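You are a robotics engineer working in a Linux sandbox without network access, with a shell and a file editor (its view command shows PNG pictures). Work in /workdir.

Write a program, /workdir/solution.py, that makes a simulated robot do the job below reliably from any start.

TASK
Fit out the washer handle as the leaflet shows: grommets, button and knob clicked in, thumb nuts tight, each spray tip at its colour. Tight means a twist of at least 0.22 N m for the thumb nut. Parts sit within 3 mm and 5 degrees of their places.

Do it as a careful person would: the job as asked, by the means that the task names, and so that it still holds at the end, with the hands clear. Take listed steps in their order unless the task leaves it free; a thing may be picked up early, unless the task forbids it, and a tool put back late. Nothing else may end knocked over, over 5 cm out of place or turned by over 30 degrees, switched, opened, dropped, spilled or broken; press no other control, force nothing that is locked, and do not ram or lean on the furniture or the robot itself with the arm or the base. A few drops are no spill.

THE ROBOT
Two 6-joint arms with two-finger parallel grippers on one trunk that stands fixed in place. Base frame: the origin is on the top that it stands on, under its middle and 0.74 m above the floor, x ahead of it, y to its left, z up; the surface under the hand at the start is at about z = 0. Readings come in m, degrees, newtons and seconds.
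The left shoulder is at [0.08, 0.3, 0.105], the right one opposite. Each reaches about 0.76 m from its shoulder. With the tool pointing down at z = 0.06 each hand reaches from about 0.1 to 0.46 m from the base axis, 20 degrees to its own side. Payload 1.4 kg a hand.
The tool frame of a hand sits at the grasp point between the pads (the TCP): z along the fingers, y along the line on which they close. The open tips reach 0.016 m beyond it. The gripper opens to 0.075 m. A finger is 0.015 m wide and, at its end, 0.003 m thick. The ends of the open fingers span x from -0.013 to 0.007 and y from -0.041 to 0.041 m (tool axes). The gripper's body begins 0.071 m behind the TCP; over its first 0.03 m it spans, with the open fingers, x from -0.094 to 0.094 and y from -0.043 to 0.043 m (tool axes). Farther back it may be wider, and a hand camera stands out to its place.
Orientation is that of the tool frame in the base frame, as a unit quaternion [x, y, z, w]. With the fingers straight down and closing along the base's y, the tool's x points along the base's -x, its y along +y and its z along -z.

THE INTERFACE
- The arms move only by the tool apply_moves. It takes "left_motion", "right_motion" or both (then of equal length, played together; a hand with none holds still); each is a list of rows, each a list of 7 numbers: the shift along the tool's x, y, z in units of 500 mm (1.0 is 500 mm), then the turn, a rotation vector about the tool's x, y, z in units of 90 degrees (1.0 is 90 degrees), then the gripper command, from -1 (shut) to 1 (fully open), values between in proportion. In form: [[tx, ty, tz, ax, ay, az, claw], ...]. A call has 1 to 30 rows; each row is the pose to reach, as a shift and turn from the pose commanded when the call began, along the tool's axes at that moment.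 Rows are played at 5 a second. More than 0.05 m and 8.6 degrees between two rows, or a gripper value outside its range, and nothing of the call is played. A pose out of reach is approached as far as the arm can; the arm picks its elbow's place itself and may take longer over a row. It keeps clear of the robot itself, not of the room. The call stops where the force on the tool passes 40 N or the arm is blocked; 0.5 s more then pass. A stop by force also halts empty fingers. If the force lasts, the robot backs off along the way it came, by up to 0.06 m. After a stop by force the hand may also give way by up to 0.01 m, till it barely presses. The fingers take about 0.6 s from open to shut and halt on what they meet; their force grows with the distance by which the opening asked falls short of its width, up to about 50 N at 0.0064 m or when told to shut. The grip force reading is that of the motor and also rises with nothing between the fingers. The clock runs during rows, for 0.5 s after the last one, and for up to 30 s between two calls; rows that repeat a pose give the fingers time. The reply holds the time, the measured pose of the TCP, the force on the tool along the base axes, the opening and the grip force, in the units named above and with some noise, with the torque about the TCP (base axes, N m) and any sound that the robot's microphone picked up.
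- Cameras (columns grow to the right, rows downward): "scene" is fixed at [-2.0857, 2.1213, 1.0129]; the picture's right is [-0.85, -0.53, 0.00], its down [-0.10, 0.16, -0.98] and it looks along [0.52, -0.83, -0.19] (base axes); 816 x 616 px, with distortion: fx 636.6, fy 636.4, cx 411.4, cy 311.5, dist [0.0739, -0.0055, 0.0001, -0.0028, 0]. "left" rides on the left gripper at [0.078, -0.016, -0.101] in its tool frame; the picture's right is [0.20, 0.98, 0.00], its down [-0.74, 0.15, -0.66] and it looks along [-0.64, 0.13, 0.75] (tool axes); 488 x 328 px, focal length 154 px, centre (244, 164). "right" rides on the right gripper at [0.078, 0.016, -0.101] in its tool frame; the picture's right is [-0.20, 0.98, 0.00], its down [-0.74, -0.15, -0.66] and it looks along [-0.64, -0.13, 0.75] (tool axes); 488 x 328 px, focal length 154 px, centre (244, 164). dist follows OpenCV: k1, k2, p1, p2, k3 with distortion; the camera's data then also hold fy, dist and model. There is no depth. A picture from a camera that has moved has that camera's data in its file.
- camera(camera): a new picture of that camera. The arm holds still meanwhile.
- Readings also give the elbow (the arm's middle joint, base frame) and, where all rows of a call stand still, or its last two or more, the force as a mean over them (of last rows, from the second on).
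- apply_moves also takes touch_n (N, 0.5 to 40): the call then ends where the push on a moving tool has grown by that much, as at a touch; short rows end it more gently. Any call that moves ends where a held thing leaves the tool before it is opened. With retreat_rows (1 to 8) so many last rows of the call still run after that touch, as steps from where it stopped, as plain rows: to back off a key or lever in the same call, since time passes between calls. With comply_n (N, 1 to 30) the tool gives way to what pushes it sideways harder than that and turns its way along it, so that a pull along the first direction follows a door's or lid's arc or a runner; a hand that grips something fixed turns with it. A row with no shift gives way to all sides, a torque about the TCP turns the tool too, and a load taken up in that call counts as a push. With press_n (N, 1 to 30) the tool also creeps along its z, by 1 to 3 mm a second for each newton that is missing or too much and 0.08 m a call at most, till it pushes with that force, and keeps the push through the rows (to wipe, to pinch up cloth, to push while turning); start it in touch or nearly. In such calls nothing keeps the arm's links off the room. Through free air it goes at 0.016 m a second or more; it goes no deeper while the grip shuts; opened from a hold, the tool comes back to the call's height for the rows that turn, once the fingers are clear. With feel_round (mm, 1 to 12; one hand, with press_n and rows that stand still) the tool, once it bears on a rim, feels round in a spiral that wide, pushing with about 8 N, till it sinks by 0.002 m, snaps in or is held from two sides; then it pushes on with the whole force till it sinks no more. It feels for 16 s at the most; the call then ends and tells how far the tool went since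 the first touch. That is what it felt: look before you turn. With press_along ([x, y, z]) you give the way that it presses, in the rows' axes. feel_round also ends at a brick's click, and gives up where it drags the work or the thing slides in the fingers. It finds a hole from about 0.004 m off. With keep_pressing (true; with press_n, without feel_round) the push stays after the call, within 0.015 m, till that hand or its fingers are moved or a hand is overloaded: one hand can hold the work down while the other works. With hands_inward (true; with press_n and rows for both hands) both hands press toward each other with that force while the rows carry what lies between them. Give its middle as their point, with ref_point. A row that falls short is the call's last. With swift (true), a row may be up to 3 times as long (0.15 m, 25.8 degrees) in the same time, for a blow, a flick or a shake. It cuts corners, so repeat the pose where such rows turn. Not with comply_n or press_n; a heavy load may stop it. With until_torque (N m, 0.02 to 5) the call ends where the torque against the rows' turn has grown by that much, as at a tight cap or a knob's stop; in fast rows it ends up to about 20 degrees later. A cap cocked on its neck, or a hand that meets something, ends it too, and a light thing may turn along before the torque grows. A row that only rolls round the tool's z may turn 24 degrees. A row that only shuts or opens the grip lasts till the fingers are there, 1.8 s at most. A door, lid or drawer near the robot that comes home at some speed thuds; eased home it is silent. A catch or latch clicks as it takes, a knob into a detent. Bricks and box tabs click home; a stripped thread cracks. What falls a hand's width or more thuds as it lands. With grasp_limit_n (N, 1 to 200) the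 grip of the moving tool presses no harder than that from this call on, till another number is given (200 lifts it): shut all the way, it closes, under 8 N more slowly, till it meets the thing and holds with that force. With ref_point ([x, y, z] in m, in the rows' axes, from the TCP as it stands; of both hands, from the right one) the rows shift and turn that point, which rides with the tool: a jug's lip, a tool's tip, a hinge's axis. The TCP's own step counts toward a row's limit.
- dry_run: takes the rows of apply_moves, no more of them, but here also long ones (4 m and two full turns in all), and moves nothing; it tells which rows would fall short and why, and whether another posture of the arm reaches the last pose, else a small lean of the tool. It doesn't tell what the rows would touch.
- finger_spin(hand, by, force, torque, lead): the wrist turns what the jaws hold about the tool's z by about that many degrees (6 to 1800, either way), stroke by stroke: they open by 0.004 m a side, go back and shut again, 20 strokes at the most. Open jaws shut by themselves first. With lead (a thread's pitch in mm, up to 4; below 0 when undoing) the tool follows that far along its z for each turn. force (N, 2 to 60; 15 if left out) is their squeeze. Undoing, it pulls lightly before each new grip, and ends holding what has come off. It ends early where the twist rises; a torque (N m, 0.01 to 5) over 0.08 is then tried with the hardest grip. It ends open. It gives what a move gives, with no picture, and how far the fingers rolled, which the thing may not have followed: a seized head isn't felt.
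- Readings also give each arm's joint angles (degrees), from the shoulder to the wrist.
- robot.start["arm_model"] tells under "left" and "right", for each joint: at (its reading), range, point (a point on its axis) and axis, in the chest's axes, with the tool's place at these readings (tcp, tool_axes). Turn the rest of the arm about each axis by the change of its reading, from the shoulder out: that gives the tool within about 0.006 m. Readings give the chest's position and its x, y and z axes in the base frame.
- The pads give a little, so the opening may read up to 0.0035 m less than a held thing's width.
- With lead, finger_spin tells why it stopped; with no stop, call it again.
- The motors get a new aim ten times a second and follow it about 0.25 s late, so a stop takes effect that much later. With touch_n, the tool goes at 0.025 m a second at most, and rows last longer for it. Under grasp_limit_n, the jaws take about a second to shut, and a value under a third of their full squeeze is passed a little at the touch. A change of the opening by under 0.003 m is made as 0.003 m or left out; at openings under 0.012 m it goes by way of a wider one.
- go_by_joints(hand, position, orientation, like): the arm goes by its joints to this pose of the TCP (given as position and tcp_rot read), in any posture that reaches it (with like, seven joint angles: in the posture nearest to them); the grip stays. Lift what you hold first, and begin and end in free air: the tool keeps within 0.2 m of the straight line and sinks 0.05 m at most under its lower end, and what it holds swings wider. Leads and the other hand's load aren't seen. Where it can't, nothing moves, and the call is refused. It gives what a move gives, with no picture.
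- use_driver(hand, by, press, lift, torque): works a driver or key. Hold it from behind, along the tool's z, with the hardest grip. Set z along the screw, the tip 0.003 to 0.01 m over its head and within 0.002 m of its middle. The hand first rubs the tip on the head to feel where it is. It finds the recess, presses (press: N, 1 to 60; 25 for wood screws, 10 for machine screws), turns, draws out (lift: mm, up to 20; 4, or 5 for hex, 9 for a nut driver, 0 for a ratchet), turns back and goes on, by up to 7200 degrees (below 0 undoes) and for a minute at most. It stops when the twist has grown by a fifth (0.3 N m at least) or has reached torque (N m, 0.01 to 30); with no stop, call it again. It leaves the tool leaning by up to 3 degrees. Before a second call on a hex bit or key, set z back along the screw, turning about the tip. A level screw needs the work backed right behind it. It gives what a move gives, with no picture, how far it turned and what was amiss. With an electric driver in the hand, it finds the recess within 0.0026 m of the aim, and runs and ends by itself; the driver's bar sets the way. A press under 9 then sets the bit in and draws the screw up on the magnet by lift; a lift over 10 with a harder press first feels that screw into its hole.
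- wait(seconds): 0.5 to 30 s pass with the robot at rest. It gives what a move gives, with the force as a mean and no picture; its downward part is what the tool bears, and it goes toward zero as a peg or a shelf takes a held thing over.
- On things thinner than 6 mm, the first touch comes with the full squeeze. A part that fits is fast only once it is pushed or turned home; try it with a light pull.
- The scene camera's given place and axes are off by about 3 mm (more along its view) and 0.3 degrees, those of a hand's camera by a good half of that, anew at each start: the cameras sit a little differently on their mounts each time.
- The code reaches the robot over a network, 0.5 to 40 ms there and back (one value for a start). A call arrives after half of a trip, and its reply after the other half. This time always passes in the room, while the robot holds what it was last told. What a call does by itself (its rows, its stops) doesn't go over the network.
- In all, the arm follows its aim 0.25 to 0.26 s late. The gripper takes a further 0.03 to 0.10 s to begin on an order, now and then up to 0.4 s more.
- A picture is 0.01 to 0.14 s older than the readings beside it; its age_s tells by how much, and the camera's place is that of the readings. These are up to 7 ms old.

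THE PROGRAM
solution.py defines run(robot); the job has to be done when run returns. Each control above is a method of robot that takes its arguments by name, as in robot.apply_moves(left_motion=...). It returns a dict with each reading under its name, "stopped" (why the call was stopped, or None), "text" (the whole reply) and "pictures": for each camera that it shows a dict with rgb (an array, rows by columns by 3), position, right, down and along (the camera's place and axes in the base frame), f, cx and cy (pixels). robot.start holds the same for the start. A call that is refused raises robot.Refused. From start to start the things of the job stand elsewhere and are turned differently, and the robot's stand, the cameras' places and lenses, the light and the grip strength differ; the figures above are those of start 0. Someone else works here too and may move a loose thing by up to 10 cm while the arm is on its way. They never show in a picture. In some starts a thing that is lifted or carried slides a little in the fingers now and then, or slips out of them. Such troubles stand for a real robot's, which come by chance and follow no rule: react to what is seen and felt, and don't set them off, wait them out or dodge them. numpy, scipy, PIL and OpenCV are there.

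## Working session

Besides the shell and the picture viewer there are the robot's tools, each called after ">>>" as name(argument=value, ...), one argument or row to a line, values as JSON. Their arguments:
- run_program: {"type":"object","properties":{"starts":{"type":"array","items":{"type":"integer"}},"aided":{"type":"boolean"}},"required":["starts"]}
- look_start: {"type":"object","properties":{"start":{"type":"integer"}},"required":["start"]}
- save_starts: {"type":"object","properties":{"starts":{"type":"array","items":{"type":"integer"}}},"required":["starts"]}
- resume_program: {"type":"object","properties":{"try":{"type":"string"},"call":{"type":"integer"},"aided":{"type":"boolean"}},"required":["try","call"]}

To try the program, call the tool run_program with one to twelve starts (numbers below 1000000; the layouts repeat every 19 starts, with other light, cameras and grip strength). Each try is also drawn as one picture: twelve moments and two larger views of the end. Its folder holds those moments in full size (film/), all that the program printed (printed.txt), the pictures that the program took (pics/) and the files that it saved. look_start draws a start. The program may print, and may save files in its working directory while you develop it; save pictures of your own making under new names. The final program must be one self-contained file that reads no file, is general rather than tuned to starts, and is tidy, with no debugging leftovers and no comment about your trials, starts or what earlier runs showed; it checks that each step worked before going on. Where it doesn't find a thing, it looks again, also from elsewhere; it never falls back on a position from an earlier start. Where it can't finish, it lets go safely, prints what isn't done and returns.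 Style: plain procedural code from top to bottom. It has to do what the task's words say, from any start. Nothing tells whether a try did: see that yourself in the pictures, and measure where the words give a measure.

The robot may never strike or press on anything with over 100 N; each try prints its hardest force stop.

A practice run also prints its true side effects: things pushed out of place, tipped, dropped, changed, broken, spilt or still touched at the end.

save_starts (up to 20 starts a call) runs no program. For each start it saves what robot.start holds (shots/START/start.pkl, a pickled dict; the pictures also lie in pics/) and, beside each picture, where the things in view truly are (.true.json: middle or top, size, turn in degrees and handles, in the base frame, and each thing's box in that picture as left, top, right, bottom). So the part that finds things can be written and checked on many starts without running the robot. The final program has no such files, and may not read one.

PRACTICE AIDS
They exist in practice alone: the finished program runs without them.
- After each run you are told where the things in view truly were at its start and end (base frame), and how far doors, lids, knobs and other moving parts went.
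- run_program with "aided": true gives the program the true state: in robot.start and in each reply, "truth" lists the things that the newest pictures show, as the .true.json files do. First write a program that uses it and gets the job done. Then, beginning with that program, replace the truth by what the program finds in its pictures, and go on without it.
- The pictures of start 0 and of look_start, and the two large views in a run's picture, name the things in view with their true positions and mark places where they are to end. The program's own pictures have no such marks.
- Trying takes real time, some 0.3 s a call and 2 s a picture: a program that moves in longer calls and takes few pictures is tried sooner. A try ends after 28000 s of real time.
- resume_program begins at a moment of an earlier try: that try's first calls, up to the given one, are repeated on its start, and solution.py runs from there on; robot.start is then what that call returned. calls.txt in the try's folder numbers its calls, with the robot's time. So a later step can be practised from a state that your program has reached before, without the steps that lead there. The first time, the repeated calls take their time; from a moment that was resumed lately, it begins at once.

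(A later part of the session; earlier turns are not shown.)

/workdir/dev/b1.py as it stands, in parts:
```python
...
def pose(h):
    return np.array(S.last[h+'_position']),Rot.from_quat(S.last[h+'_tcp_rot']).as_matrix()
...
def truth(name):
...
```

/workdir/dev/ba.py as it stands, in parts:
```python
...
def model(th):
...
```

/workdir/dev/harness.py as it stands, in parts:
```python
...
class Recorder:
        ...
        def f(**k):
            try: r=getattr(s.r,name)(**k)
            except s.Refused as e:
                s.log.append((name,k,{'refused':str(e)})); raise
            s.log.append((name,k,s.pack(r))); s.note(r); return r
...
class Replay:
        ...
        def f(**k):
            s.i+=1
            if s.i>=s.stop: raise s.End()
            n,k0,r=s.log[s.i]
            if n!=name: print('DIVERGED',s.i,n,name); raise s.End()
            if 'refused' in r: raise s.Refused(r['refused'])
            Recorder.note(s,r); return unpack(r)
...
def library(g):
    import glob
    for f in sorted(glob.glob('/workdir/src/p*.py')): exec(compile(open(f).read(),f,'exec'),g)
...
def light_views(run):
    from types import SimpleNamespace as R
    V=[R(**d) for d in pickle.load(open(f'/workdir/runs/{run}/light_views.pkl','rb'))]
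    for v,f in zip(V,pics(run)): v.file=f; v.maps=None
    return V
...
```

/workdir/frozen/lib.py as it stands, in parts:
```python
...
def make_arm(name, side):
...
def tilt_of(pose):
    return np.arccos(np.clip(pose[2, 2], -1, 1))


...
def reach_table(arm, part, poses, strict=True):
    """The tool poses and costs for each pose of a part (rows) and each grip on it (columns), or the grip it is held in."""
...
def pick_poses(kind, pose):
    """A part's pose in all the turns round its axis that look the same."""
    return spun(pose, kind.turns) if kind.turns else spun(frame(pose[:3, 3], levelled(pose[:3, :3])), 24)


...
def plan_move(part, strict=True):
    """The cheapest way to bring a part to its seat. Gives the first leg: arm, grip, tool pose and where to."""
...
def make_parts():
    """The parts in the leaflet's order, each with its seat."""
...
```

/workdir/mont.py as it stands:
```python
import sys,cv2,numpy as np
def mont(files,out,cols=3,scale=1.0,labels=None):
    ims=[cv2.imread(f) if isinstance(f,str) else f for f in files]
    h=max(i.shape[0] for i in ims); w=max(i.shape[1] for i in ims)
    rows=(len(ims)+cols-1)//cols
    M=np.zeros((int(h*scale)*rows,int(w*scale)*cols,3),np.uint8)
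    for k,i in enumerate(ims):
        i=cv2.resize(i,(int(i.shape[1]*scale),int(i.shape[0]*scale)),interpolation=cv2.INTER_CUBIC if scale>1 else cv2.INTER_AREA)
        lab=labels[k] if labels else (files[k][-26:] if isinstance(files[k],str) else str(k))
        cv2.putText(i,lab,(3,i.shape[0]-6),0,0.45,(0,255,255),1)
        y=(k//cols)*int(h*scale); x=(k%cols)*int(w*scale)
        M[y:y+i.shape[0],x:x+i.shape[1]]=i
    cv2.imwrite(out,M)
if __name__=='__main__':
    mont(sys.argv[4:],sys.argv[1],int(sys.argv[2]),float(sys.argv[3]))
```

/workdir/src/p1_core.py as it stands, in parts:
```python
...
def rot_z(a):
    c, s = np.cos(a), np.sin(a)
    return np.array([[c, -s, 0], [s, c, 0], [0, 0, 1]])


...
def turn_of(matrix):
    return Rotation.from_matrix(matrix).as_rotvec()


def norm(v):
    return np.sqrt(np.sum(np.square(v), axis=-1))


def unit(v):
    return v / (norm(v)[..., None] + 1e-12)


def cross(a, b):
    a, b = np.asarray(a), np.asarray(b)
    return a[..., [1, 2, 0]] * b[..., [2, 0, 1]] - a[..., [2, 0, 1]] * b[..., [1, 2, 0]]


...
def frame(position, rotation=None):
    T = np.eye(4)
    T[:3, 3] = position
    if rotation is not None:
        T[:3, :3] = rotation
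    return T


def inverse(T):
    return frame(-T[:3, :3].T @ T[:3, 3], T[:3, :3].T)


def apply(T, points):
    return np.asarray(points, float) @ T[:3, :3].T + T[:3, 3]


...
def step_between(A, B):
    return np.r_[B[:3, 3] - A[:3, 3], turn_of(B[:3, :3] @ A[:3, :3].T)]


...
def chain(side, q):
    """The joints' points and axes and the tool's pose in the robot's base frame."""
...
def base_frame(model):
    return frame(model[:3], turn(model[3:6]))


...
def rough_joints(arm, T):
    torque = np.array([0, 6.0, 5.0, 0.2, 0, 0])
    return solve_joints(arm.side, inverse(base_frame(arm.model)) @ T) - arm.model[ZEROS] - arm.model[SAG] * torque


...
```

View /tmp/m.png

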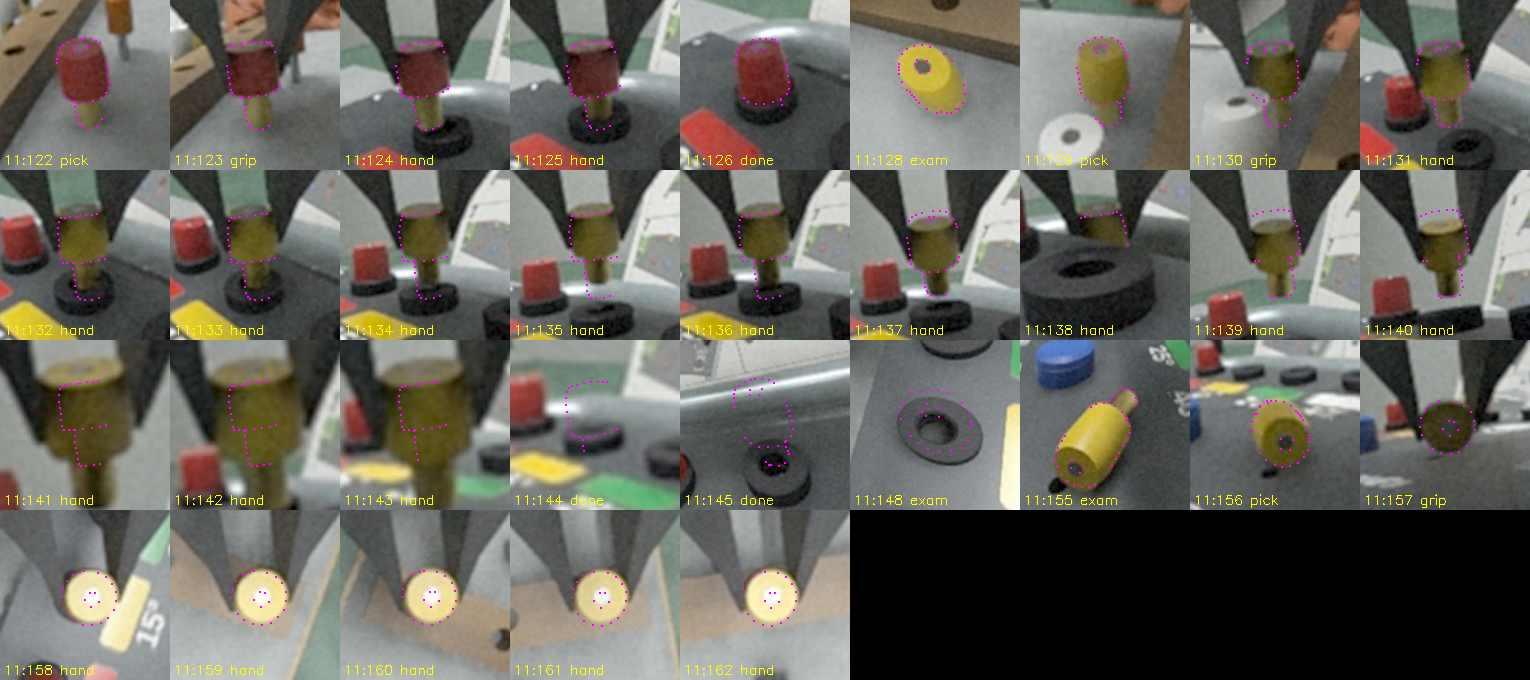

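```bash
cd /workdir && for s in 6 17 13; do echo "--- $s"; grep -v "== " runs/019_start$s/notes.txt | sed -E 's/ e \[[^]]*\]//g; s/UNFIT [0-9]+ [0-9.]+/U/g; s/hand (0\.[0-9]+)/h\1/g' | cut -c1-520 | grep -E "SLIP|OFF|NO|STOP|pop|exam|stock|down" | uniq -f2 | head -32; done
```

```text
--- 6
#72 v25 U U U stock 25 missing []
#101 v29 pick grommet left 3.1 lean24 0.89 [2.2 0.4 -0.0] w25.2 grip 0.79 [-0.5 0.5 -0.1] h0.75 h0.65 [-0.1 -0.0 -2.2] 5 SLIP enter [0.3 -0.2 -4.6] t5.5 2:0.0
#178 v41 pick grommet right 3.0 lean24 0.92 [0.3 0.4 -0.1] w25.2 grip 0.75 [0.6 0.3 0.1] h0.36 [0.0 -0.0 -1.7] 7 SLIP h0.55 [-1.3 -1.2 -6.2] 12 SLIP enter [-0.5 -2.8 -12.4] t13.3 2:-8.2
#189 v46 seen1 0.27 [-0.1 -0.0 -5.1] t1 seen2 0.19 [0.1 0.1 7.3] t1 examine grommet 0.28 [55.8 5.4 61.5] t87
#205 v51 stock 5 missing ['grommet']
#251 v66 pick grommet right 2.9 lean24 0.88 [0.7 0.5 -0.1] w24.7 grip 0.77 [0.1 0.3 0.0] h0.84 h0.66 [-0.2 -0.5 -0.3] 2 enter [2.1 -0.3 -1.3] t2.1 h0.68 h0.50 [0.3 -0.2 4.4] 4 SLIP enter [0.1 0.6 2.4] t4.6 h0.65 [-0.1 0.2 2.0] 7 SLIP OFF 4.6 h0.70 OFF 4.9 h0.75 OFF 5.0 h0.73 OFF 5.2 h0.77 OFF 5.3 h0.78 OFF 5.4 h0.75 OFF 5.4 h0.83 OFF 5.5 NOT ENTERED 1.7 down 2 0.0 [-176.0 -120.0 0.0] t0 0.6 h0.71
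#363 v93 stock 15 missing []
#402 v101 U U examine stop button 0.69 [62.5 342.8 23.7] t1
#435 v109 U U examine soap knob 0.93 [126.8 239.7 20.8] t0
#1077 v203 pick red spray tip right 5.9 lean40 0.87 [-1.0 -0.4 -0.1] w19.0 grip 0.78 [0.1 -0.1 -0.1] U h0.64 OFF 1.3 h0.71 h0.65 enter [0.8 0.5 -2.2] t0.2 h0.64 h0.68 enter [1.2 1.5 1.2] t1.0 h0.71 h0.68 enter [0.4 0.3 -1.3] t0.4 h0.70 OFF 1.4 h0.62 h0.73 enter [1.0 1.9 1.1] t0.8 h0.72 h0.67 enter [0.7 0.4 -1.2] t1.3 h0.73 h0.75 enter [1.6 1.5 1.0] t1.1 h0.77 h0.74 enter [0.5 2.1 -0.2] t2.2 h0.75 h0.71 enter [0.5 -0.1 -0.9] t1.9 NOT ENTERED 3.6 down rack 2 [-5.0 -340.0 16.0] t0 2.4 h0.75 U h0.76 enter [1.6 0.2 -1.4
#1082 v205 examine red spray tip 0.21 [-162.2 -82.2 18.0] t125
#1094 v210 stock 5 missing []
#1101 v212 examine red spray tip 0.66 [-152.0 -80.3 17.5] t180
#1117 v215 pick red spray tip left 18.7 lean36 0.77 [0.3 -0.1 0.1] w9.9 U grip 0.46 [0.3 -1.1 0.2] down 0 1.0 [59.4 335.3 36.6] t120 1.7 h0.92
#1122 v217 U examine red spray tip 0.91 [51.8 342.2 22.8] t91
#1256 v242 pick yellow spray tip right 3.9 lean32 0.85 [-0.4 -0.6 -0.0] w19.2 grip 0.62 [-0.7 -0.1 -0.1] h0.53 h0.54 enter [2.8 -1.0 -0.1] t1.0 h0.56 h0.42 enter [-0.3 -0.6 -1.4] t1.0 h0.55 h0.52 enter [0.6 0.6 0.5] t2.0 h0.52 h0.59 enter [0.9 1.5 0.8] t0.1 h0.58 h0.53 [-0.5 -1.2 -0.9] 12 SLIP enter [-3.3 -4.1 -10.4] t13.1 4:-0.8 8:-2.3 pop
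#1342 v259 pick white spray tip right 1.9 lean16 0.92 [0.0 -0.1 0.1] w19.0 grip 0.80 [-0.5 -0.2 -0.0] h0.75 OFF 1.3 h0.81 h0.65 enter [0.5 0.9 -0.3] t1.2 h0.69 h0.70 enter [1.6 1.4 1.1] t2.0 h0.67 h0.61 enter [-0.5 0.1 -12.7] t0.6 4:-0.9 8:-1.0
#1408 v275 U examine tip cleaner 0.79 [151.7 -421.3 17.8] t89
--- 17
#70 v26 U U stock 26 missing ['stop button']
#221 v49 pick grommet right 2.5 lean8 0.70 [0.2 0.2 -0.0] w25.2 grip 0.63 [0.2 0.1 -0.0] h0.63 [-0.4 1.8 -11.1] 9 SLIP OFF 1.5 h0.70 [1.0 0.7 -10.2] 5 SLIP h0.74 [0.7 0.6 -0.1] 1 enter [-0.3 -1.2 -6.9] t3.3 2:-6.1
#253 v55 pick grommet right 18.5 lean0 0.85 [-1.4 0.5 -0.0] w25.0 grip 0.87 [0.0 0.0 -0.0] h0.25 [-0.2 -0.5 -7.9] 1 SLIP NOT ENTERED 1.2 down 2 0.0 [-176.0 -120.0 0.0] t0 0.3 h0.06
#259 v58 pick grommet right 1.1 lean8 0.01 [1.0 -0.3 0.0] examine grommet 0.12 [-162.2 -118.9 12.0] t46
#269 v63 stock 5 missing ['grommet', 'stop button']
#303 v78 stock 15 missing []
#308 v80 NO PLAN grommet examine grommet 0.84 [-177.7 -267.8 7.3] t179
#314 v82 U examine stop button 0.71 [24.2 349.8 23.8] t0
#343 v87 pick stop button left 0.9 lean0 0.57 [0.5 -0.8 0.1] w25.4 U grip 0.70 [-0.6 -0.3 -0.0] h0.60 OFF 1.2 h0.66 h0.67 enter [-0.4 0.2 -9.3] t2.8 4:0.4
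#354 v91 U U examine soap knob 0.91 [84.8 417.8 20.9] t1
#681 v129 examine red spray tip 0.83 [17.1 -383.1 22.7] t90
#845 v160 pick yellow spray tip right 4.9 lean32 0.87 [-0.5 -0.6 0.1] w19.4 grip 0.57 [0.5 -0.2 -0.0] h0.50 h0.47 enter [1.7 0.4 -1.0] t0.3 h0.51 h0.72 [-1.0 -0.9 -1.2] 10 SLIP enter [-3.4 -2.8 -1.9] t9.0 h0.62 [0.2 0.3 -0.2] 2 SLIP h0.48 [0.0 0.0 1.5] 6 SLIP enter [2.5 1.8 2.1] t4.9 h0.49 h0.48 enter [0.5 0.7 -0.9] t0.1 h0.54 h0.50 enter [-0.4 0.0 -0.5] t0.7 h0.55 h0.52 enter [0.2 -0.7 1.3] t1.6 h0.51 h0.41 enter [-0.4 0.6 -2.8] t0.3 h0.55 h0.56 enter [-0.5 -0.3 2.7] t1.6 h0.56 h0.50 enter [0.6 -0.0 -0.6] t0.3 h0.
#892 v167 pick yellow spray tip right 4.6 lean32 0.85 [0.0 -0.3 0.1] w19.0 grip 0.42 [-0.4 -0.2 -0.0] h0.57 h0.58 enter [1.5 -0.0 -0.4] t0.2 h0.59 OFF 1.1 h0.56 h0.57 [-0.6 -1.8 -0.8] 11 SLIP enter [-2.6 -5.5 -10.1] t11.8 4:-0.9 8:-1.4
#905 v172 NO PLAN green spray tip U stock 4 missing []
#920 v178 NO PLAN green spray tip U stock 6 missing []
#935 v183 NO PLAN green spray tip U stock 5 missing []
#981 v192 pick white spray tip right 1.5 lean16 0.88 [-0.2 0.0 0.1] w19.2 grip 0.80 [0.1 -0.1 0.0] h0.82 h0.63 enter [0.0 -0.7 -2.8] t1.8 h0.62 h0.81 enter [0.2 0.3 2.7] t1.3 h0.77 OFF 1.1 h0.85 h0.60 enter [-1.0 -1.1 -12.8] t2.7 4:-0.5 8:-0.8
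#1032 v208 NO PLAN grommet U stock 5 missing ['green spray tip']
#1045 v212 stock 4 missing []
#1061 v217 NO PLAN grommet stock 5 missing []
#1087 v227 NO PLAN green spray tip U U stock 5 missing []
#1101 v232 NO PLAN green spray tip U stock 5 missing []
#1136 v246 NO PLAN grommet U stock 4 missing []
#1149 v251 NO PLAN grommet U U stock 5 missing []
#1160 v255 NO PLAN grommet stock 4 missing []
#1173 v260 NO PLAN green spray tip U stock 5 missing []
#1186 v265 NO PLAN green spray tip U U stock 5 missing []
#1202 v271 NO PLAN green spray tip U stock 6 missing []
--- 13
#68 v25 U U U U stock 25 missing []
#227 v53 pick grommet left 1.1 lean8 0.86 [1.1 0.1 0.0] w24.8 grip 0.87 [0.3 0.3 -0.0] h0.21 [0.6 0.0 0.2] 0 NOT ENTERED 0.6 down 0 0.0 [-176.0 -108.0 0.0] t0 0.3 h0.10
#233 v56 pick grommet left 1.0 lean0 0.03 [-0.7 -0.8 0.0] examine grommet 0.01 [-176.6 -108.6 7.5] t0
#244 v61 stock 5 missing ['grommet']
#280 v76 U U stock 15 missing []
#323 v84 U U examine stop button 0.77 [36.9 467.1 11.3] t180
#341 v87 U pick stop button left 21.0 lean12 0.78 [-0.1 0.5 -0.0] w24.8 U grip 0.58 [0.5 0.9 0.1] down 1 0.0 [-68.0 -264.0 35.3] t180 0.5 h0.55
#345 v89 examine stop button 0.69 [-68.7 -262.2 23.3] t180
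#359 v92 pick stop button left 16.9 lean36 0.87 [-0.2 0.4 0.2] w25.6 grip 0.73 [-0.3 -0.3 0.0] down 1 1.0 [-78.0 -258.2 27.2] t96 2.9 U h0.86
#363 v94 examine stop button 0.80 [-77.0 -260.9 24.8] t68
#378 v97 pick stop button right 6.5 lean20 0.85 [0.9 0.1 -0.2] w25.2 grip 0.88 [-0.5 0.1 -0.0] down 0 0.0 [-176.0 -112.7 4.0] t24 0.8 h0.85
#385 v99 examine stop button 0.70 [-179.6 -120.8 11.5] t0
#421 v107 U U examine soap knob 0.93 [175.1 323.2 20.7] t0
#497 v122 U U examine gun holder 0.87 [155.1 419.6 37.2] t0
#1010 v180 pick red spray tip left 4.4 lean32 0.87 [-0.3 0.3 0.0] w19.2 grip 0.54 [0.3 -0.0 -0.0] U h0.54 U h0.45 enter [-0.3 0.9 -1.6] t0.8 U h0.46 U h0.54 enter [1.1 0.4 -0.0] t0.9 h0.44 OFF 1.1 U h0.53 U h0.52 enter [-0.2 -0.0 0.1] t0.5 h0.47 U h0.43 enter [-1.1 0.7 -0.3] t1.5 U h0.48 U h0.49 enter [-0.6 0.2 0.1] t2.1 h0.50 U h0.49 enter [-0.5 -0.7 -0.5] t1.2 h0.47 U h0.70 [-0.5 -0.2 -1.8] 11 SLIP enter [-5.5 0.7 -2.3] t12.9 h0.45 U h0.66 [0.2 0.2 -0.2] 1 SLIP enter [-0.5 -1.0 -1.0] t0.7 h0.50 [0.2 0.0 1.6] 9 SL
#1131 v206 pick green spray tip right 6.1 lean0 0.72 [-0.8 -0.2 0.1] w19.2 grip 0.61 [0.2 -0.3 0.0] down rack 0 [-105.0 -340.0 16.0] t0 0.4 h0.79 h0.79 enter [-3.0 -2.5 -11.6] t3.8
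#1265 v230 pick white spray tip right 3.9 lean32 0.88 [-0.5 -0.3 0.1] w19.2 grip 0.60 [0.2 -0.1 0.1] h0.77 h0.85 enter [1.1 1.0 -0.8] t0.9 h0.87 U h0.85 enter [-1.5 1.5 -0.3] t0.8 h0.85 h0.83 enter [0.4 0.8 0.6] t0.7 h0.80 h0.82 enter [0.5 1.8 0.2] t0.6 h0.84 OFF 1.9 U h0.82 h0.85 enter [0.8 0.5 -0.2] t0.9 h0.85 h0.80 enter [1.6 0.7 0.7] t1.2 h0.83 h0.82 enter [0.0 1.9 0.1] t0.7 h0.85 h0.59 enter [-0.9 -1.0 -10.3] t2.3 4:-1.3 8:-1.4
#1428 v259 pick tip cleaner right 2.3 lean16 0.84 [0.8 -1.0 -0.0] w13.6 grip 0.62 [0.9 0.5 0.1] h0.61 OFF 1.4 h0.57 h0.64 enter [-0.0 1.1 -1.9] t0.5 h0.65 OFF 1.9 h0.67 OFF 1.2 h0.64 h0.57 enter [-0.1 0.3 -9.3] t0.4 4:-1.3
```

```bash
cd /workdir/dev && cat > tl.py <<'E'
from harness import *; library(globals())
import sys
def load(run):
    log=pickle.load(open(f'/workdir/runs/{run}/log.pkl','rb')); return log, light_views(run)
def things(r):
    t=r.get('truth') or []
    return t['things'] if isinstance(t,dict) else t
E
python - <<'E'
import os; os.chdir('/workdir/dev')
exec(open('tl.py').read())
log,V=load('019_start2')
for v in V[26:29]:
    print(v.k,v.call,[f[0] for f in getattr(v,'fits',[])])
for c in range(V[26].call,V[28].call+2):
    n,k,r=log[c]; g=[t for t in things(r) if t['name']=='grommet']
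    print(c,n,r.get('clock'),r.get('left_gripper_width'),r.get('left_grip_force'),[(t['centre'],t.get('tilt')) for t in g if t['centre'][2]>0.022 or abs(t['centre'][0]-0.215)<0.01])
print(things(log[V[27].call][2])[:3])
E
```

```text
26 80 ['grip']
27 83 ['hand']
28 93 ['hand']
80 camera None None None [([0.215, -0.15, 0.02], 0)]
81 apply_moves 177.7 0.0252 0.1 [([0.215, -0.15, 0.02], 0)]
82 apply_moves 182.0 0.0252 0.0 [([0.215, -0.15, 0.02], 0)]
83 camera None None None [([0.215, -0.15, 0.02], 0)]
84 apply_moves 183.2 0.0252 0.0 [([0.215, -0.15, 0.02], 0)]
85 apply_moves 184.1 0.0252 0.0 [([0.215, -0.15, 0.02], 0)]
86 apply_moves 185.1 0.0252 0.1 [([0.215, -0.15, 0.02], 0)]
87 apply_moves 186.0 0.0252 0.0 [([0.215, -0.15, 0.02], 0)]
88 apply_moves 186.9 0.0252 0.1 [([0.215, -0.15, 0.02], 0)]
89 apply_moves 187.8 0.0252 0.0 [([0.215, -0.15, 0.02], 0)]
90 apply_moves 188.7 0.0252 0.1 [([0.215, -0.15, 0.02], 0)]
91 apply_moves 189.7 0.0252 0.2 [([0.215, -0.15, 0.02], 0)]
92 apply_moves 190.6 0.0252 0.0 [([0.215, -0.15, 0.02], 0)]
93 camera None None None [([0.215, -0.15, 0.02], 0)]
94 apply_moves 192.1 0.0252 0.0 [([0.215, -0.15, 0.02], 0)]
[{'name': 'washer handle', 'centre': [0.339, 0.09, 0.037], 'size': [0.414, 0.287, 0.061], 'yaw': -90.0, 'tilt': 0, 'foot_top_z': [0.006, 0.067]}, {'name': 'spray tip', 'centre': [0.321, -0.293, 0.029], 'size': [0.021, 0.021, 0.034], 'yaw': 119.0, 'tilt': 0, 'foot_top_z': [0.012, 0.046]}, {'name': 'spray tip', 'centre': [0.41, -0.25, 0.033], 'size': [0.021, 0.021, 0.034], 'yaw': -90.0, 'tilt': 0, 'foot_top_z': [0.016, 0.05]}]
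```

```bash
cd /workdir/dev && python - <<'E'
exec(open('tl.py').read())
log,V=load('019_start2')
last=None
for c in range(V[25].call,V[30].call+2):
    n,k,r=log[c]; g=[(t['centre'],t['tilt']) for t in things(r) if t['name']=='grommet']
    print(c,n[:6],r.get('left_gripper_width'),r.get('left_grip_force'),len(things(r)),g if g!=last else '') if g!=last or 77<c<82 else 0; last=g
for run in ['019_start%d'%s for s in (11,2,4,6,17,13)]:
    log,V=load(run); out=[]
    for v in V:
        for f in getattr(v,'fits',[]):
            if f[0]=='grip' and f[1]=='grommet':
                r=log[v.call-1][2]; r2=log[v.call+2][2]; out.append((v.name[0],r[v.name+'_gripper_width']*1e3//0.1/10,r[v.name+'_grip_force'],r2.get(v.name+'_gripper_width'),r2.get(v.name+'_grip_force')))
    print(run,out)
E
```

```text
76 camera None None 16 [([0.215, -0.15, 0.02], 0), ([0.275, -0.17, 0.02], 0), ([0.328, -0.21, 0.02], 0), ([0.395, -0.17, 0.02], 0), ([0.447, -0.208, 0.02], 0)]
78 apply_ 0.0411 0.0 16 
79 apply_ 0.0252 0.4 16 [([0.215, -0.15, 0.02], 0), ([0.278, -0.169, 0.02], 0), ([0.328, -0.21, 0.02], 0), ([0.395, -0.17, 0.02], 0), ([0.447, -0.208, 0.02], 0)]
80 camera None None 16 
81 apply_ 0.0252 0.1 16 [([0.215, -0.15, 0.02], 0), ([0.277, -0.169, 0.02], 0), ([0.328, -0.21, 0.02], 0), ([0.395, -0.17, 0.02], 0), ([0.447, -0.208, 0.02], 0)]
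102 camera None None 16 [([0.215, -0.15, 0.02], 0), ([0.277, -0.169, 0.02], 0), ([0.328, -0.21, 0.02], 0), ([0.447, -0.208, 0.02], 0)]
019_start11 [('l', 24.8, 1.5, 0.0249, 1.6), ('l', 23.1, 2.8, 0.0232, 1.9), ('r', 24.6, 0.2, 0.0249, 1.4), ('r', 24.8, 0.0, 0.0249, 1.0), ('r', 24.8, 0.5, 0.0249, 0.1)]
019_start2 [('l', 25.1, 0.4, 0.0252, 0.0), ('l', 23.2, 2.6, 0.0233, 2.0), ('r', 25.1, 0.6, 0.0252, 0.9), ('l', 25.1, 0.0, 0.0252, 0.0), ('l', 25.1, 0.0, 0.0252, 0.0), ('l', 23.2, 2.6, 0.0233, 2.0), ('r', 25.1, 0.3, 0.0252, 0.6), ('r', 25.1, 0.8, 0.0252, 0.6), ('r', 24.4, 1.3, 0.0248, 3.1)]
019_start4 [('l', 25.1, 0.7, 0.0252, 1.0), ('l', 24.6, 2.1, 0.0247, 2.0), ('l', 25.1, 0.2, 0.0252, 1.8), ('r', 24.6, 1.6, 0.0247, 1.5), ('l', 24.9, 0.4, 0.025, 0.4)]
019_start6 [('l', 25.1, 0.8, 0.0252, 0.2), ('l', 25.1, 0.9, 0.0252, 0.1), ('r', 25.1, 0.1, 0.0252, 0.0), ('r', 24.6, 0.4, 0.0247, 0.7), ('l', 24.6, 1.4, 0.0247, 1.2), ('r', 23.4, 3.0, 0.0231, 3.1), ('r', 24.4, 0.1, 0.0247, 1.2)]
019_start17 [('l', 24.9, 0.1, 0.025, 0.1), ('r', 24.9, 1.1, 0.025, 0.9), ('r', 25.1, 0.4, 0.0251, 0.3), ('r', 25.1, 1.0, 0.0252, 0.7), ('r', 24.9, 0.5, 0.0247, 0.1)]
019_start13 [('l', 25.1, 1.1, 0.0252, 1.3), ('l', 23.1, 2.2, 0.0232, 2.2), ('l', 24.7, 1.9, 0.0248, 1.6), ('l', 24.4, 0.1, 0.0248, 0.7), ('l', 24.7, 0.6, 0.0248, 0.1), ('l', 24.7, 0.6, 0.0248, 0.7)]
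```

```bash
cd /workdir/dev && python - <<'E'
exec(open('tl.py').read())
log,V=load('019_start17')
seen={}
for c,(n,k,r) in enumerate(log):
    for t in things(r):
        if t['name'] in('spray tip','grommet') and t['centre'][0]<0.2 and t['centre'][2]<0.03:
            key=(t['name'],tuple(np.round(t['centre'],2)),t['tilt']//10)
            if key not in seen: seen[key]=c; print(c,t['name'],t['centre'],t['tilt'],t['size'])
T=pickle.load(open('/workdir/runs/013_start17/truth.pkl','rb'))
print([(t['name'],t['centre']) for t in T if t['name'] in('spray tip','grommet')])
E
grep -h "pick grommet" ../runs/018*/notes.txt | sed -E 's/ e \[[^]]*\]//g; s/UNFIT [0-9]+ [0-9.]+/U/g; s/hand (0\.[0-9]+)/h\1/g' | cut -c1-200 | head -8; cat ../runs/019_start17/notes.txt | sed -n 1,30p | grep -E "253|259" | cut -c1-400
```

```text
9 spray tip [0.139, -0.296, 0.017] 0 [0.021, 0.021, 0.034]
9 grommet [0.127, -0.199, 0.008] 0 [0.027, 0.027, 0.015]
243 grommet [0.138, -0.178, 0.008] 180 [0.027, 0.027, 0.015]
[('spray tip', [0.423, -0.279, 0.029]), ('spray tip', [0.26, -0.25, 0.033]), ('grommet', [0.275, -0.17, 0.02]), ('grommet', [0.361, -0.219, 0.02]), ('grommet', [0.387, -0.162, 0.02]), ('grommet', [0.455, -0.17, 0.02]), ('spray tip', [0.332, -0.293, 0.023]), ('spray tip', [0.376, -0.293, 0.029]), ('spray tip', [0.139, -0.296, 0.017]), ('grommet', [0.127, -0.199, 0.008])]
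#74 v25 pick grommet right 3.2 lean24 0.88 [-0.6 -0.1 -0.1] w19.8
#87 v28 pick grommet right 3.3 lean24 0.88 [0.4 0.6 -0.1] w19.0
#101 v31 pick grommet right 3.5 lean24 0.89 [0.0 -0.2 -0.3] w19.6
#118 v34 pick grommet right 3.6 lean24 0.88 [-0.1 0.8 -0.1] w18.2
#151 v40 pick grommet right 3.8 lean24 0.92 [0.1 -0.4 -0.1] w20.0 h0.58 [-4.3 0.5 6.1] 1 h0.55 [-0.3 0.1 0.2] 1 h0.60 [0.3 -0.8 -0.6] 2 enter 1.9 [2.0 1.2 -4.2] tilt0.6 4:-1.1
#251 v67 pick grommet right 3.2 lean24 0.81 [0.7 0.1 -0.6] w20.2 h0.65 [-4.0 -0.2 5.6] 3 h0.62 [-0.0 -0.4 3.1] 10 h0.55 [-0.4 0.2 0.1] 1 h0.57 [1.5 0.2 -3.7] 12 h0.62 [1.5 -0.5 -3.6] 6 enter 1.3 [-2.3
#261 v68 pick grommet right 3.2 lean24 0.93 [-0.1 -0.4 -0.1] w19.6
#273 v71 pick grommet right 3.3 lean24 0.88 [-0.2 -0.3 -0.1] w18.6
#253 v55 pick grommet right 18.5 lean0 0.85 [-1.4 0.5 -0.0] e [-0.4 -0.6 0.2] w25.0 grip 0.87 [0.0 0.0 -0.0] hand 0.25 [-0.2 -0.5 -7.9] 1 SLIP NOT ENTERED 1.2 down 2 0.0 [-176.0 -120.0 0.0] t0 0.3 hand 0.06
#259 v58 pick grommet right 1.1 lean8 0.01 [1.0 -0.3 0.0] examine grommet 0.12 [-162.2 -118.9 12.0] t46
```

```bash
cd /workdir/dev && cat > t17.py <<'E'
exec(open('tl.py').read())
def note(*a,**k): pass
job.left,job.right=job.arms=make_arm('left',1),make_arm('right',-1); job.unexplored=[]; job.parts=make_parts()
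for a in job.arms: a.model[:2]=[-0.315,-0.09]; a.width=0.075
base=base_frame(job.right.model)
def test(p,xy,z=0):
    p.pose=frame(apply(base,[*xy,z]))
    for arm in job.arms:
      for strict in (True,False):
        tools,costs=reach_table(arm,p,pick_poses(p.kind,p.pose),strict)
        k=np.unravel_index(costs.argmin(),costs.shape); T=tools[k]
        if np.isfinite(costs.min()): print(xy,arm.name,strict,np.isfinite(costs).sum(),'%.1f'%costs.min(),'z',T[:3,2].round(2),'x',T[:3,0].round(2),(rough_joints(arm,T)/DEG).round())
    m=plan_move(p); print('  plan',m and (m.arm.name,round(m.cost,1),len(m.stopovers)))
    p.pose=None
test(job.parts[13],(0.139,-0.296)); test(job.parts[13],(0.133,-0.296)); test(job.parts[4],(0.127,-0.199)); 
log,V=load('019_start17')
for v in V[-60::20]: print([ (n,T[:3,3].round(4)) for n,T in v.parts if T is not None and T[2,3]<0.02])
for v in V[-30:]:
    if v.name=='right': print(v.name,(v.tool@inverse(chain(-1,v.q)[2]))[:3,3].round(3),(step_between(base@chain(-1,v.q)[2],v.tool)*[1e3,1e3,1e3,57,57,57]).round(1))
E
python t17.py
```

```text
(0.139, -0.296) right True 8 0.8 z [-0.19  0.19 -0.96] x [-0.68  0.68  0.28] [-23. -17.  54. -24.   6. -21.]
(0.139, -0.296) right False 12 0.8 z [-0.19  0.19 -0.96] x [-0.68  0.68  0.28] [-23. -17.  54. -24.   6. -21.]
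  plan ('right', np.float64(2.9), 0)
  plan None
(0.127, -0.199) right True 3 0.4 z [ 0.  0. -1.] x [-1.  0.  0.] [ 42. -24.  56. -33.  -0. -42.]
(0.127, -0.199) right False 3 0.4 z [ 0.  0. -1.] x [-1.  0.  0.] [ 42. -24.  56. -33.  -0. -42.]
  plan ('right', np.float64(1.7), 0)
[('grommet', array([-0.1777, -0.2679,  0.0148])), ('green spray tip', array([-0.1762, -0.3862, -0.0004])), ('blue spray tip', array([-0.0551, -0.3401,  0.0163]))]
[('grommet', array([-0.1777, -0.2679,  0.0148])), ('green spray tip', array([-0.1762, -0.3862, -0.0004])), ('blue spray tip', array([-0.0551, -0.3401,  0.0163]))]
[('grommet', array([-0.1777, -0.2679,  0.0148])), ('green spray tip', array([-0.1762, -0.3862, -0.0004])), ('blue spray tip', array([-0.0551, -0.3401,  0.0163]))]
right [-0.289 -0.106 -0.003] [ 9.5 -8.9 -3.8 -0.8 -2.3 -3.5]
right [-0.304 -0.102 -0.012] [ 5.9 -9.  -7.  -1.5  0.8 -2.4]
right [-0.31  -0.09  -0.002] [ 3.3 -7.3 -5.  -0.2  1.4 -2.9]
right [-0.3   -0.073  0.005] [-2.  -0.5 -2.3  0.8  0.6 -3.3]
right [-0.31  -0.096 -0.004] [  4.3 -11.4  -2.8  -1.8  -0.5  -3.4]
right [-0.303 -0.079 -0.004] [ 0.1 -5.3 -0.5 -0.8 -0.1 -3.4]
right [-0.302 -0.098 -0.008] [ 6.9 -7.8 -6.1 -0.7  0.6 -2.8]
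right [-0.298 -0.095 -0.006] [  5.1 -10.9  -1.4  -1.   -0.8  -3.6]
right [-0.304 -0.086 -0.001] [ 1.5 -4.  -2.7  0.   0.7 -3. ]
right [-0.281 -0.071  0.019] [ 6.7  1.4 -1.   2.1  0.5 -3.3]
right [-0.275 -0.081  0.013] [ 9.5  6.  -3.5  1.9 -0.6 -3.4]
right [-0.307 -0.104 -0.008] [ 3.8 -8.1 -3.6 -2.8  0.6 -3.2]
right [-0.294 -0.071  0.015] [-0.   4.4 -4.7  2.6  0.5 -3.1]
right [-0.305 -0.077  0.003] [ 1.2 -3.9  0.3 -0.7  0.9 -3.6]
right [-0.305 -0.09  -0.006] [ 3.4 -5.2 -0.8 -2.1 -0.4 -3.4]
right [-0.275 -0.078  0.01 ] [ 9.5  6.  -7.9  2.3 -2.6 -3.1]
right [-0.281 -0.073  0.007] [ 5.5  0.8 -1.8  1.  -0.1 -3.4]
right [-0.308 -0.084  0.002] [-1.8 -7.4 -3.8 -0.7  2.  -3.6]
right [-0.304 -0.077  0.003] [-2.7 -5.9 -3.6  0.5  0.8 -3.3]
right [-0.299 -0.075  0.005] [ 4.4 -0.8 -0.2 -0.3  1.2 -3.2]
right [-0.292 -0.104 -0.006] [ 9.4 -7.7 -4.9 -1.1 -1.7 -3.5]
right [-0.281 -0.073  0.011] [ 6.2  0.6 -1.8  1.2  0.4 -3.3]
right [-0.305 -0.077  0.007] [ 2.9 -3.3 -1.  -0.1  1.9 -3.6]
right [-0.29  -0.067  0.016] [ 3.9  0.7 -2.   2.2  0.4 -3. ]
right [-0.308 -0.091 -0.002] [-0.8 -8.  -3.9 -0.8  1.8 -3.4]
right [-0.318 -0.087  0.   ] [ 3.5 -8.3 -6.4 -0.3  1.4 -2.8]
right [-0.317 -0.082  0.005] [ 0.2 -6.6 -5.7  0.   1.9 -2.6]
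right [-0.322 -0.078  0.014] [-0.5 -7.3 -3.7 -1.3  2.3 -2.9]
right [-0.321 -0.083  0.007] [ 2.8 -6.3 -5.6  0.2  2.5 -2.5]
right [-0.321 -0.08   0.013] [ 4.4 -7.9 -5.5 -0.9  2.5 -3. ]
```

```bash
cd /workdir/dev && cat >> tl.py <<'E'
KINDS={k.name:k for k in TIPS+[CLEANER,GROMMET,NUT,BUTTON,KNOB,HOOK,HOLDER]}
def work_of(log):
    """base->work transform from the last true places of seated things"""
    P=[];H=None
    for n,k,r in log[::-1]:
        for t in things(r):
            if t['name']=='washer handle' and H is None: H=t
        if H: break
    R=rot_z(-(H['yaw']+90)*DEG); T=frame([0.024,0,0],R)@frame(-np.array([*H['centre'][:2],0]))
    seats=[apply(p.seat,p.kind.middle) for p in make_parts() if p.kind.turns!=1]; A=[];B=[]; got=set()
    for n,k,r in log[::-1][:400]:
        for t in things(r):
            p=apply(T,t['centre']); j=np.argmin(norm(seats-p))
            if norm(seats[j]-p)<0.0035 and (j,tuple(t['centre'])) not in got: got.add((j,tuple(t['centre']))); A.append(p); B.append(seats[j])
    A,B=np.array(A),np.array(B); a=A-A.mean(0); b=B-B.mean(0); ang=np.arctan2(np.sum(a[:,0]*b[:,1]-a[:,1]*b[:,0]),np.sum(a[:,:2]*b[:,:2]))
    return frame(B.mean(0)*[1,1,0],rot_z(ang))@frame(-A.mean(0)*[1,1,0])@T
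def true_near(log,call,W,name,at,limit=0.03):
    c=[t for t in things(log[call][2]) if t['name'] in name]
    t=min(c,key=lambda t:norm(apply(W,t['centre'])-at),default=None)
    return (apply(W,t['centre']),t['tilt']) if t and norm(apply(W,t['centre'])-at)<limit else (None,None)
E
cat > te.py <<'E'
exec(open('tl.py').read())
pat=sys.argv[1]
for run in sys.argv[2:]:
    log,V=load(run); W=work_of(log); line=''
    for v in V:
        for tag,name,T in getattr(v,'fits',[]):
            if pat not in name or tag not in('pick','grip','hand'): continue
            k=KINDS[name]; at=apply(T,k.middle); p,tl=true_near(log,v.call,W,name,at)
            if tag=='pick':
                if line: print(line[:330])
                line=f'{run[9:]} v{v.k} {name[:3]} {v.name[0]} L{np.arccos(-v.tool[2,2])/DEG:.0f}'
            if p is None: line+=' ?'; continue
            s=unit((at-v.pose[:3,3])*[1,1,0]); e=(at-p)*1e3
            line+=f' {tag[0]}({e@s:.1f} {e@cross(UP,s):.1f} {e[2]:.1f}'+(f' t{tilt_of(T)/DEG:.0f}/{tl}' if tl>2 or tilt_of(T)>3*DEG else '')+')'
    print(line[:330])
E
python te.py spray 019_start{2,4,6,13}
```

```text
2 v181 red r L40 p(-3.1 0.7 0.0) g(-3.4 0.9 -0.0) h(-0.4 0.3 -0.3) h(-0.0 1.4 -2.2) h(-4.0 0.7 2.0) h(-4.6 0.8 -0.6) h(-5.4 -0.3 2.4) h(-5.3 1.5 0.2) h(-4.5 0.1 2.7) h(-5.1 1.9 -0.1) h(-5.9 0.1 2.9) h(-5.8 1.2 0.1) h(-5.6 0.4 3.1) h(-5.5 1.2 2.1) h(-1.9 0.5 1.4) h(-2.0 -0.1 1.0 t2/3) h(-0.5 -0.3 0.8 t3/3) h(0.0 0.1 0.0 t2/3)
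2 v200 yel r L32 p(-2.6 1.1 0.4) g(-2.9 0.9 0.3) h(-0.6 0.1 0.7) h(-0.0 0.3 0.4) h(-1.4 0.8 1.8) h(-1.4 0.3 0.5) h(-1.6 0.8 1.2) h(-0.4 0.7 0.6) h(-1.4 1.1 1.7) h(-1.6 0.3 0.8) h(-0.8 0.5 1.1) h(-2.3 0.4 0.4 t11/3)
2 v215 gre r L11 p(-1.4 -2.7 1.6 t90/90) g(-1.7 -2.3 2.6 t90/90) h(0.5 1.9 1.9 t96/96)
2 v220 gre r L42 p(1.1 2.4 0.0 t91/90) g(0.6 2.0 -0.2 t91/90) h(1.2 3.4 1.4 t9/8) h(1.4 2.3 1.0) h(0.7 2.5 0.8 t9/8) h(1.4 1.4 1.1) h(0.1 -0.5 0.4 t71/71)
2 v229 gre l L15 p(-0.5 -0.6 -0.4 t90/90) g(-1.0 -0.6 -0.4 t90/90) h(0.5 -0.1 -0.2 t96/97)
2 v234 gre l L50 p(-1.0 1.0 0.2 t92/90) g(-1.7 0.9 1.3 t91/88) h(-0.2 -0.5 -0.1 t2/3) h(-0.3 -0.6 -0.9 t3/6) h(-0.6 -0.9 2.0 t3/5) h(-0.6 -0.7 1.3 t2/4) h(-0.4 -0.6 2.4 t2/3) h(0.0 -0.5 1.0 t4/6) h(-1.0 -0.6 3.3 t3/5) h(-0.4 -1.3 1.8 t3/4) h(-0.1 -0.8 2.7 t3/4) h(0.3 0.2 2.1 t2/4)
2 v249 whi r L15 p(-3.8 0.9 1.1) g(-3.5 0.8 1.1) h(-1.5 -0.1 0.9) h(-0.2 0.5 0.8) h(-0.3 0.2 0.8) h(-0.5 0.3 0.2) h(-0.6 -0.3 0.6)
2 v257 blu r L8 p(-1.6 2.2 0.0) g(-1.7 1.9 0.1) h(-0.3 -0.1 0.7) h(-0.5 0.3 0.3)
4 v122 red l L39 p(-1.4 -0.5 0.1) g(-1.5 -0.2 0.2) h(-0.7 1.3 0.6) h(-0.4 1.4 0.7) h(-1.3 0.3 0.9) h(-0.3 -0.2 0.6 t2/3) h(-2.2 0.5 1.1) h(-1.8 1.4 1.7 t2/3) h(1.4 1.1 0.4) h(0.3 1.3 -1.4 t10/3)
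4 v133 yel r L40 p(-1.3 0.8 0.9) g(-1.7 0.9 0.8) h(-0.0 -0.0 0.4) h(0.2 0.0 0.6) h(-0.9 0.4 1.2) h(-1.0 0.4 1.3) h(-2.9 0.5 2.1) h(-3.0 0.3 1.9) h(-1.0 0.2 1.1) h(-0.5 0.2 1.3) h(-0.7 0.2 1.5) h(-1.6 0.3 0.9) h(-1.7 0.2 1.0)
4 v149 gre l L15 p(-1.0 0.1 0.4) g(-1.4 -0.9 0.4) h(-0.2 0.1 0.1) h(-0.9 0.5 1.1)
4 v154 whi r L24 p(1.0 1.3 0.1) g(1.0 1.8 0.1) h(0.2 0.3 0.2 t2/3) h(0.0 -0.1 -0.2) h(-2.5 -0.5 2.1 t2/3) h(-3.2 -0.2 1.0 t3/4) h(-2.6 0.3 1.7 t2/3) h(-1.7 -0.3 1.2) h(-1.1 -0.5 0.6) h(-1.1 -0.5 0.8) h(-1.4 -0.4 0.8 t3/3) h(-1.5 -0.1 0.5)
4 v167 blu r L16 p(-0.6 0.9 0.5) g(-0.7 0.8 0.5) h(0.7 0.4 -0.3) h(0.5 0.1 -0.9)
6 v145 red r L39 p(-3.2 2.6 0.2) g(-3.3 2.5 0.1) h(0.8 -2.3 -0.3) h(0.5 0.7 -0.0) h(0.0 0.8 0.0) h(-3.0 0.1 1.9) h(-2.9 0.8 1.4) h(-0.8 0.7 0.9) h(-1.0 0.3 -0.1) h(-3.4 0.2 1.3) h(-3.4 0.9 1.7) h(-2.6 1.1 1.3) h(-0.6 1.1 0.8) h(-1.1 0.9 0.0) h(-2.8 0.8 1.1) h(-2.6 1.3 1.2) h(-1.0 1.3 0.8) h(-0.5 1.4 -0.0 t2/3) h(-0.8 0.5 0.6 t2/
6 v212 red l L36 p(-2.3 -0.3 0.6 t179/180) g(-1.1 0.8 0.7 t178/180) h(2.0 0.5 0.1 t120/119)
6 v217 red l L42 p(-0.1 2.0 1.0 t91/90) g(-0.1 2.3 1.0 t91/90) h(-0.4 -0.9 0.2) h(0.3 -0.1 0.1 t2/4) h(-0.4 -0.8 1.4 t2/4) h(-0.3 -0.2 1.4 t2/3) h(-0.7 -1.3 2.9 t1/3) h(0.3 -0.6 2.7 t4/4) h(-0.3 -0.2 2.2 t3/4) h(0.1 -0.7 1.6)
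6 v230 yel r L31 p(-3.1 1.6 0.4) g(-3.6 2.0 0.2) h(0.6 0.5 1.1) h(0.7 0.7 0.1) h(-0.1 0.6 1.1) h(-0.0 0.3 0.8) h(-1.7 0.4 1.9) h(-1.6 0.7 1.6) h(-1.6 0.9 1.1) h(-0.9 0.2 1.0) h(-0.6 0.1 0.9) h(-1.2 0.0 -0.6 t13/3)
6 v243 gre r L16 p(-4.8 -2.0 -0.3) g(-4.8 -0.7 -0.3) h(-0.2 -0.6 0.6) h(0.9 -1.1 -0.2)
6 v250 whi r L15 p(-2.3 2.2 0.4) g(-2.8 2.2 0.4) h(-1.1 0.4 1.7) h(-0.5 0.9 1.4) h(-0.3 1.0 0.9) h(-0.8 1.1 1.4) h(-0.9 0.7 1.3) h(0.1 1.0 0.8) h(-0.5 0.5 0.5)
6 v260 blu r L8 p(-2.3 2.4 -0.0) g(-2.5 2.8 0.0) h(-0.7 0.5 0.2) h(-0.2 1.1 0.0) h(0.5 1.7 0.2) h(0.3 0.7 0.6) h(-1.7 -0.5 2.4) h(-1.1 0.4 1.0) h(-0.4 1.1 1.3) h(-0.2 0.5 0.6) h(-1.2 0.3 1.7) h(-1.4 0.5 1.0)
13 v153 red l L32 p(-2.4 -1.1 0.4) g(-2.1 -1.6 0.4) h(-2.9 1.4 -0.7) h(-1.8 1.5 -1.4) h(-4.1 1.4 1.6) h(-4.4 1.4 0.2) h(-2.0 1.1 1.7) h(-3.9 1.5 0.3) h(-3.8 1.7 0.3) h(-2.5 2.1 1.7) h(-3.4 1.4 -0.1) h(-4.0 1.0 1.7) h(-3.6 2.0 0.3 t2/3) h(-1.6 2.0 2.1) h(-2.8 1.9 -0.3) h(-2.2 2.0 2.0) h(-4.4 1.5 -2.6 t13/3) h(-5.3 1.4 2.3 t11/2) 
13 v180 red l L24 p(-2.4 -0.8 0.1) g(-2.3 -0.7 0.1) h(-1.4 0.7 -0.7) h(-1.3 0.7 -0.1)
13 v185 yel l L31 p(-2.3 0.6 0.5) g(-2.8 -0.2 0.4) h(-0.4 0.8 0.6) h(0.1 0.2 -0.4) h(-3.0 0.8 2.0) h(-2.0 1.5 1.3) h(-1.3 1.1 0.7) h(0.4 0.8 -0.1 t2/4) h(-2.2 1.5 1.9 t2/3) h(-3.3 1.8 -0.3) h(-2.5 1.4 2.5) h(-3.9 0.9 0.1 t2/4) h(-2.9 1.2 2.1 t1/3) h(-1.2 0.4 1.4 t1/3) h(-0.8 0.7 1.1) h(-0.0 0.8 0.0 t2/4)
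13 v202 gre r L0 p(-2.8 1.5 -0.1) g(-2.6 1.3 -0.0) h(-2.5 1.7 -0.2 t2/3) h(-3.7 0.9 1.4 t4/3)
13 v206 gre l L16 p(-2.0 -1.3 -0.0) g(-2.1 -1.5 0.0) h(-0.2 0.7 -0.4) h(-0.5 0.7 -0.3)
13 v211 whi r L32 p(-2.1 1.4 0.3) g(-2.0 1.7 0.4) h(-0.7 0.0 0.0) h(0.2 0.6 0.4) h(-1.7 0.2 2.1) h(-2.8 2.5 -0.1) h(-2.7 0.4 2.1) h(-1.9 0.8 0.8) h(-1.6 0.4 2.0) h(-1.8 0.6 0.4) h(-1.8 0.1 1.8) h(-2.2 1.9 1.0) h(-1.1 1.0 0.0) h(-1.4 0.1 1.2) h(-1.9 0.7 0.9) h(-1.4 0.5 1.5) h(-0.5 -0.3 0.3) h(-0.5 0.4 0.9) h(-0.7 0.6 0.9 t2/3)
13 v233 blu l L16 p(-2.4 -0.6 0.3) g(-2.9 -0.9 0.3) h(-0.6 -0.5 -0.1) h(-0.8 0.3 0.4) h(-2.3 0.4 1.9) h(-2.6 0.8 1.4) h(-1.4 0.6 0.3) h(-1.8 0.5 0.6) h(-2.1 0.4 1.5) h(-1.9 -0.0 1.0) h(-2.1 -0.4 1.9) h(-2.0 0.2 0.8) h(-2.6 0.4 0.6) h(-1.9 0.1 1.4) h(-0.9 -0.0 0.6) h(-1.0 -0.2 1.1 t4/3)
```

```bash
cd /workdir/dev && python - <<'E'
exec(open('tl.py').read())
for run in ['019_start%d'%s for s in (11,2,4,6,17,13)]:
    log,V=load(run); out={}
    for c,(n,k,r) in enumerate(log):
        for t in things(r):
            if t['name'] in('washer handle','handle board'):
                key=(*np.round(np.array(t['centre'])*1e3).astype(int).tolist(),t['yaw']); o=out.setdefault(t['name'][-6:],[])
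                if not o or o[-1][1]!=key: o.append((c,key))
    for n,o in out.items(): print(run,n,len(o),o[:2],o[2:-1:max(1,len(o)//4)],o[-1])
    W=work_of(log); print('   W',(inverse(W)[:2,3]*1e3).round(1),(turn_of(W[:3,:3])[2]/DEG).round(2))
E
```

```text
019_start11 handle 4 [(0, (340, 96, 37, -91.0)), (463, (339, 96, 37, -91.0))] [(488, (339, 97, 37, -91.0))] (760, (339, 98, 37, -91.0))
019_start11  board 1 [(0, (336, 96, 16, -91.0))] [] (0, (336, 96, 16, -91.0))
   W [315.2  97.3] 0.7
019_start2 handle 6 [(0, (339, 90, 37, -90.0)), (691, (338, 90, 37, -90.0))] [(707, (339, 90, 37, -90.0)), (724, (338, 90, 37, -90.0)), (766, (338, 91, 37, -90.0))] (909, (338, 92, 37, -90.0))
019_start2  board 1 [(36, (335, 90, 16, -90.0))] [] (36, (335, 90, 16, -90.0))
   W [314.2  91.4] 0.29
019_start4 handle 4 [(0, (339, 140, 37, -90.0)), (493, (338, 140, 37, -90.0))] [(591, (338, 141, 37, -90.0))] (641, (337, 141, 37, -90.0))
019_start4  board 1 [(25, (335, 140, 16, -90.0))] [] (25, (335, 140, 16, -90.0))
   W [313.9 141.1] 0.01
019_start6 handle 8 [(0, (339, 90, 37, -90.0)), (555, (338, 90, 37, -90.0))] [(585, (338, 91, 37, -90.0)), (683, (339, 92, 37, -90.0)), (955, (339, 92, 37, -90.0))] (1178, (338, 92, 37, -90.0))
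019_start6  board 1 [(20, (335, 90, 16, -90.0))] [] (20, (335, 90, 16, -90.0))
   W [315.   92.3] 0.4
019_start17 handle 3 [(0, (339, 90, 37, -90.0)), (436, (338, 90, 37, -90.0))] [] (504, (338, 91, 37, -90.0))
019_start17  board 1 [(0, (335, 90, 16, -90.0))] [] (0, (335, 90, 16, -90.0))
   W [314.  91.] 0.15
019_start13 handle 6 [(0, (339, 190, 37, -90.0)), (445, (338, 190, 37, -90.0))] [(482, (339, 190, 37, -90.0)), (559, (338, 190, 37, -90.0)), (778, (338, 191, 37, -90.0))] (786, (337, 191, 37, -90.0))
019_start13  board 1 [(0, (335, 190, 16, -90.0))] [] (0, (335, 190, 16, -90.0))
   W [313.9 191.5] 0.12
```

```bash
cd /workdir/dev && cat > ts.py <<'E'
exec(open('tl.py').read())
for run in sys.argv[1:]:
    log,V=load(run); W=work_of(log); out=[]
    for v in V:
        for tag,name,T in getattr(v,'fits',[]):
            if tag not in('grip','hand'): continue
            k=KINDS[name]; G=inverse(v.tool)@T
            if tag=='grip':
                G0=G; told=False; p,tl=true_near(log,v.call,W,name,apply(T,k.middle)); continue
            at=apply(v.tool@G0,k.middle); p,tl=true_near(log,v.call,W,name,at,0.02); t0=tilt_of(v.tool@G0)/DEG
            if told: continue
            if p is None: out.append(f'v{v.k} {name[:6]} gone'); told=True
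            elif norm(p-at)>0.0035 or abs(tl-t0)>4: out.append(f'v{v.k} {name[:6]} {((p-at)*1e3).round()} t{t0:.0f}/{tl}'); told=True
    print(run,out)
E
python ts.py 019_start{11,2,4,6,17,13}
```

```text
019_start11 ['v86 soap k gone', 'v138 yellow [ 3. -3. -1.] t10/10', 'v159 yellow [ 3. -2.  2.] t5/4']
019_start2 ['v27 gromme gone', 'v56 gromme [-1.  0.  4.] t0/2', 'v72 gromme gone', 'v84 gromme gone', 'v112 gromme [ 1. -2. -1.] t0/9', 'v145 soap k gone', 'v222 green  [ 3. -1. -2.] t9/8']
019_start4 ['v48 gromme [ 1. -1.  1.] t0/7', 'v56 gromme [ 2. -1.  1.] t1/5', 'v63 stop b gone', 'v68 stop b gone', 'v81 soap k gone']
019_start6 ['v28 gromme [-0. -2. -3.] t1/0', 'v39 gromme gone', 'v54 gromme [ 0. -2.  0.] t1/5', 'v111 soap k gone', 'v165 red sp [ 3. -2.  0.] t3/2']
019_start17 ['v46 gromme [  1.   1. -11.] t1/0', 'v53 gromme gone']
019_start13 ['v27 gromme [ 4. -1.  2.] t1/1', 'v39 gromme [ 3. -3. -0.] t1/2', 'v51 gromme gone', 'v86 stop b gone', 'v91 stop b gone', 'v96 stop b gone', 'v205 green  [ 4.  0. -1.] t3/3']
```

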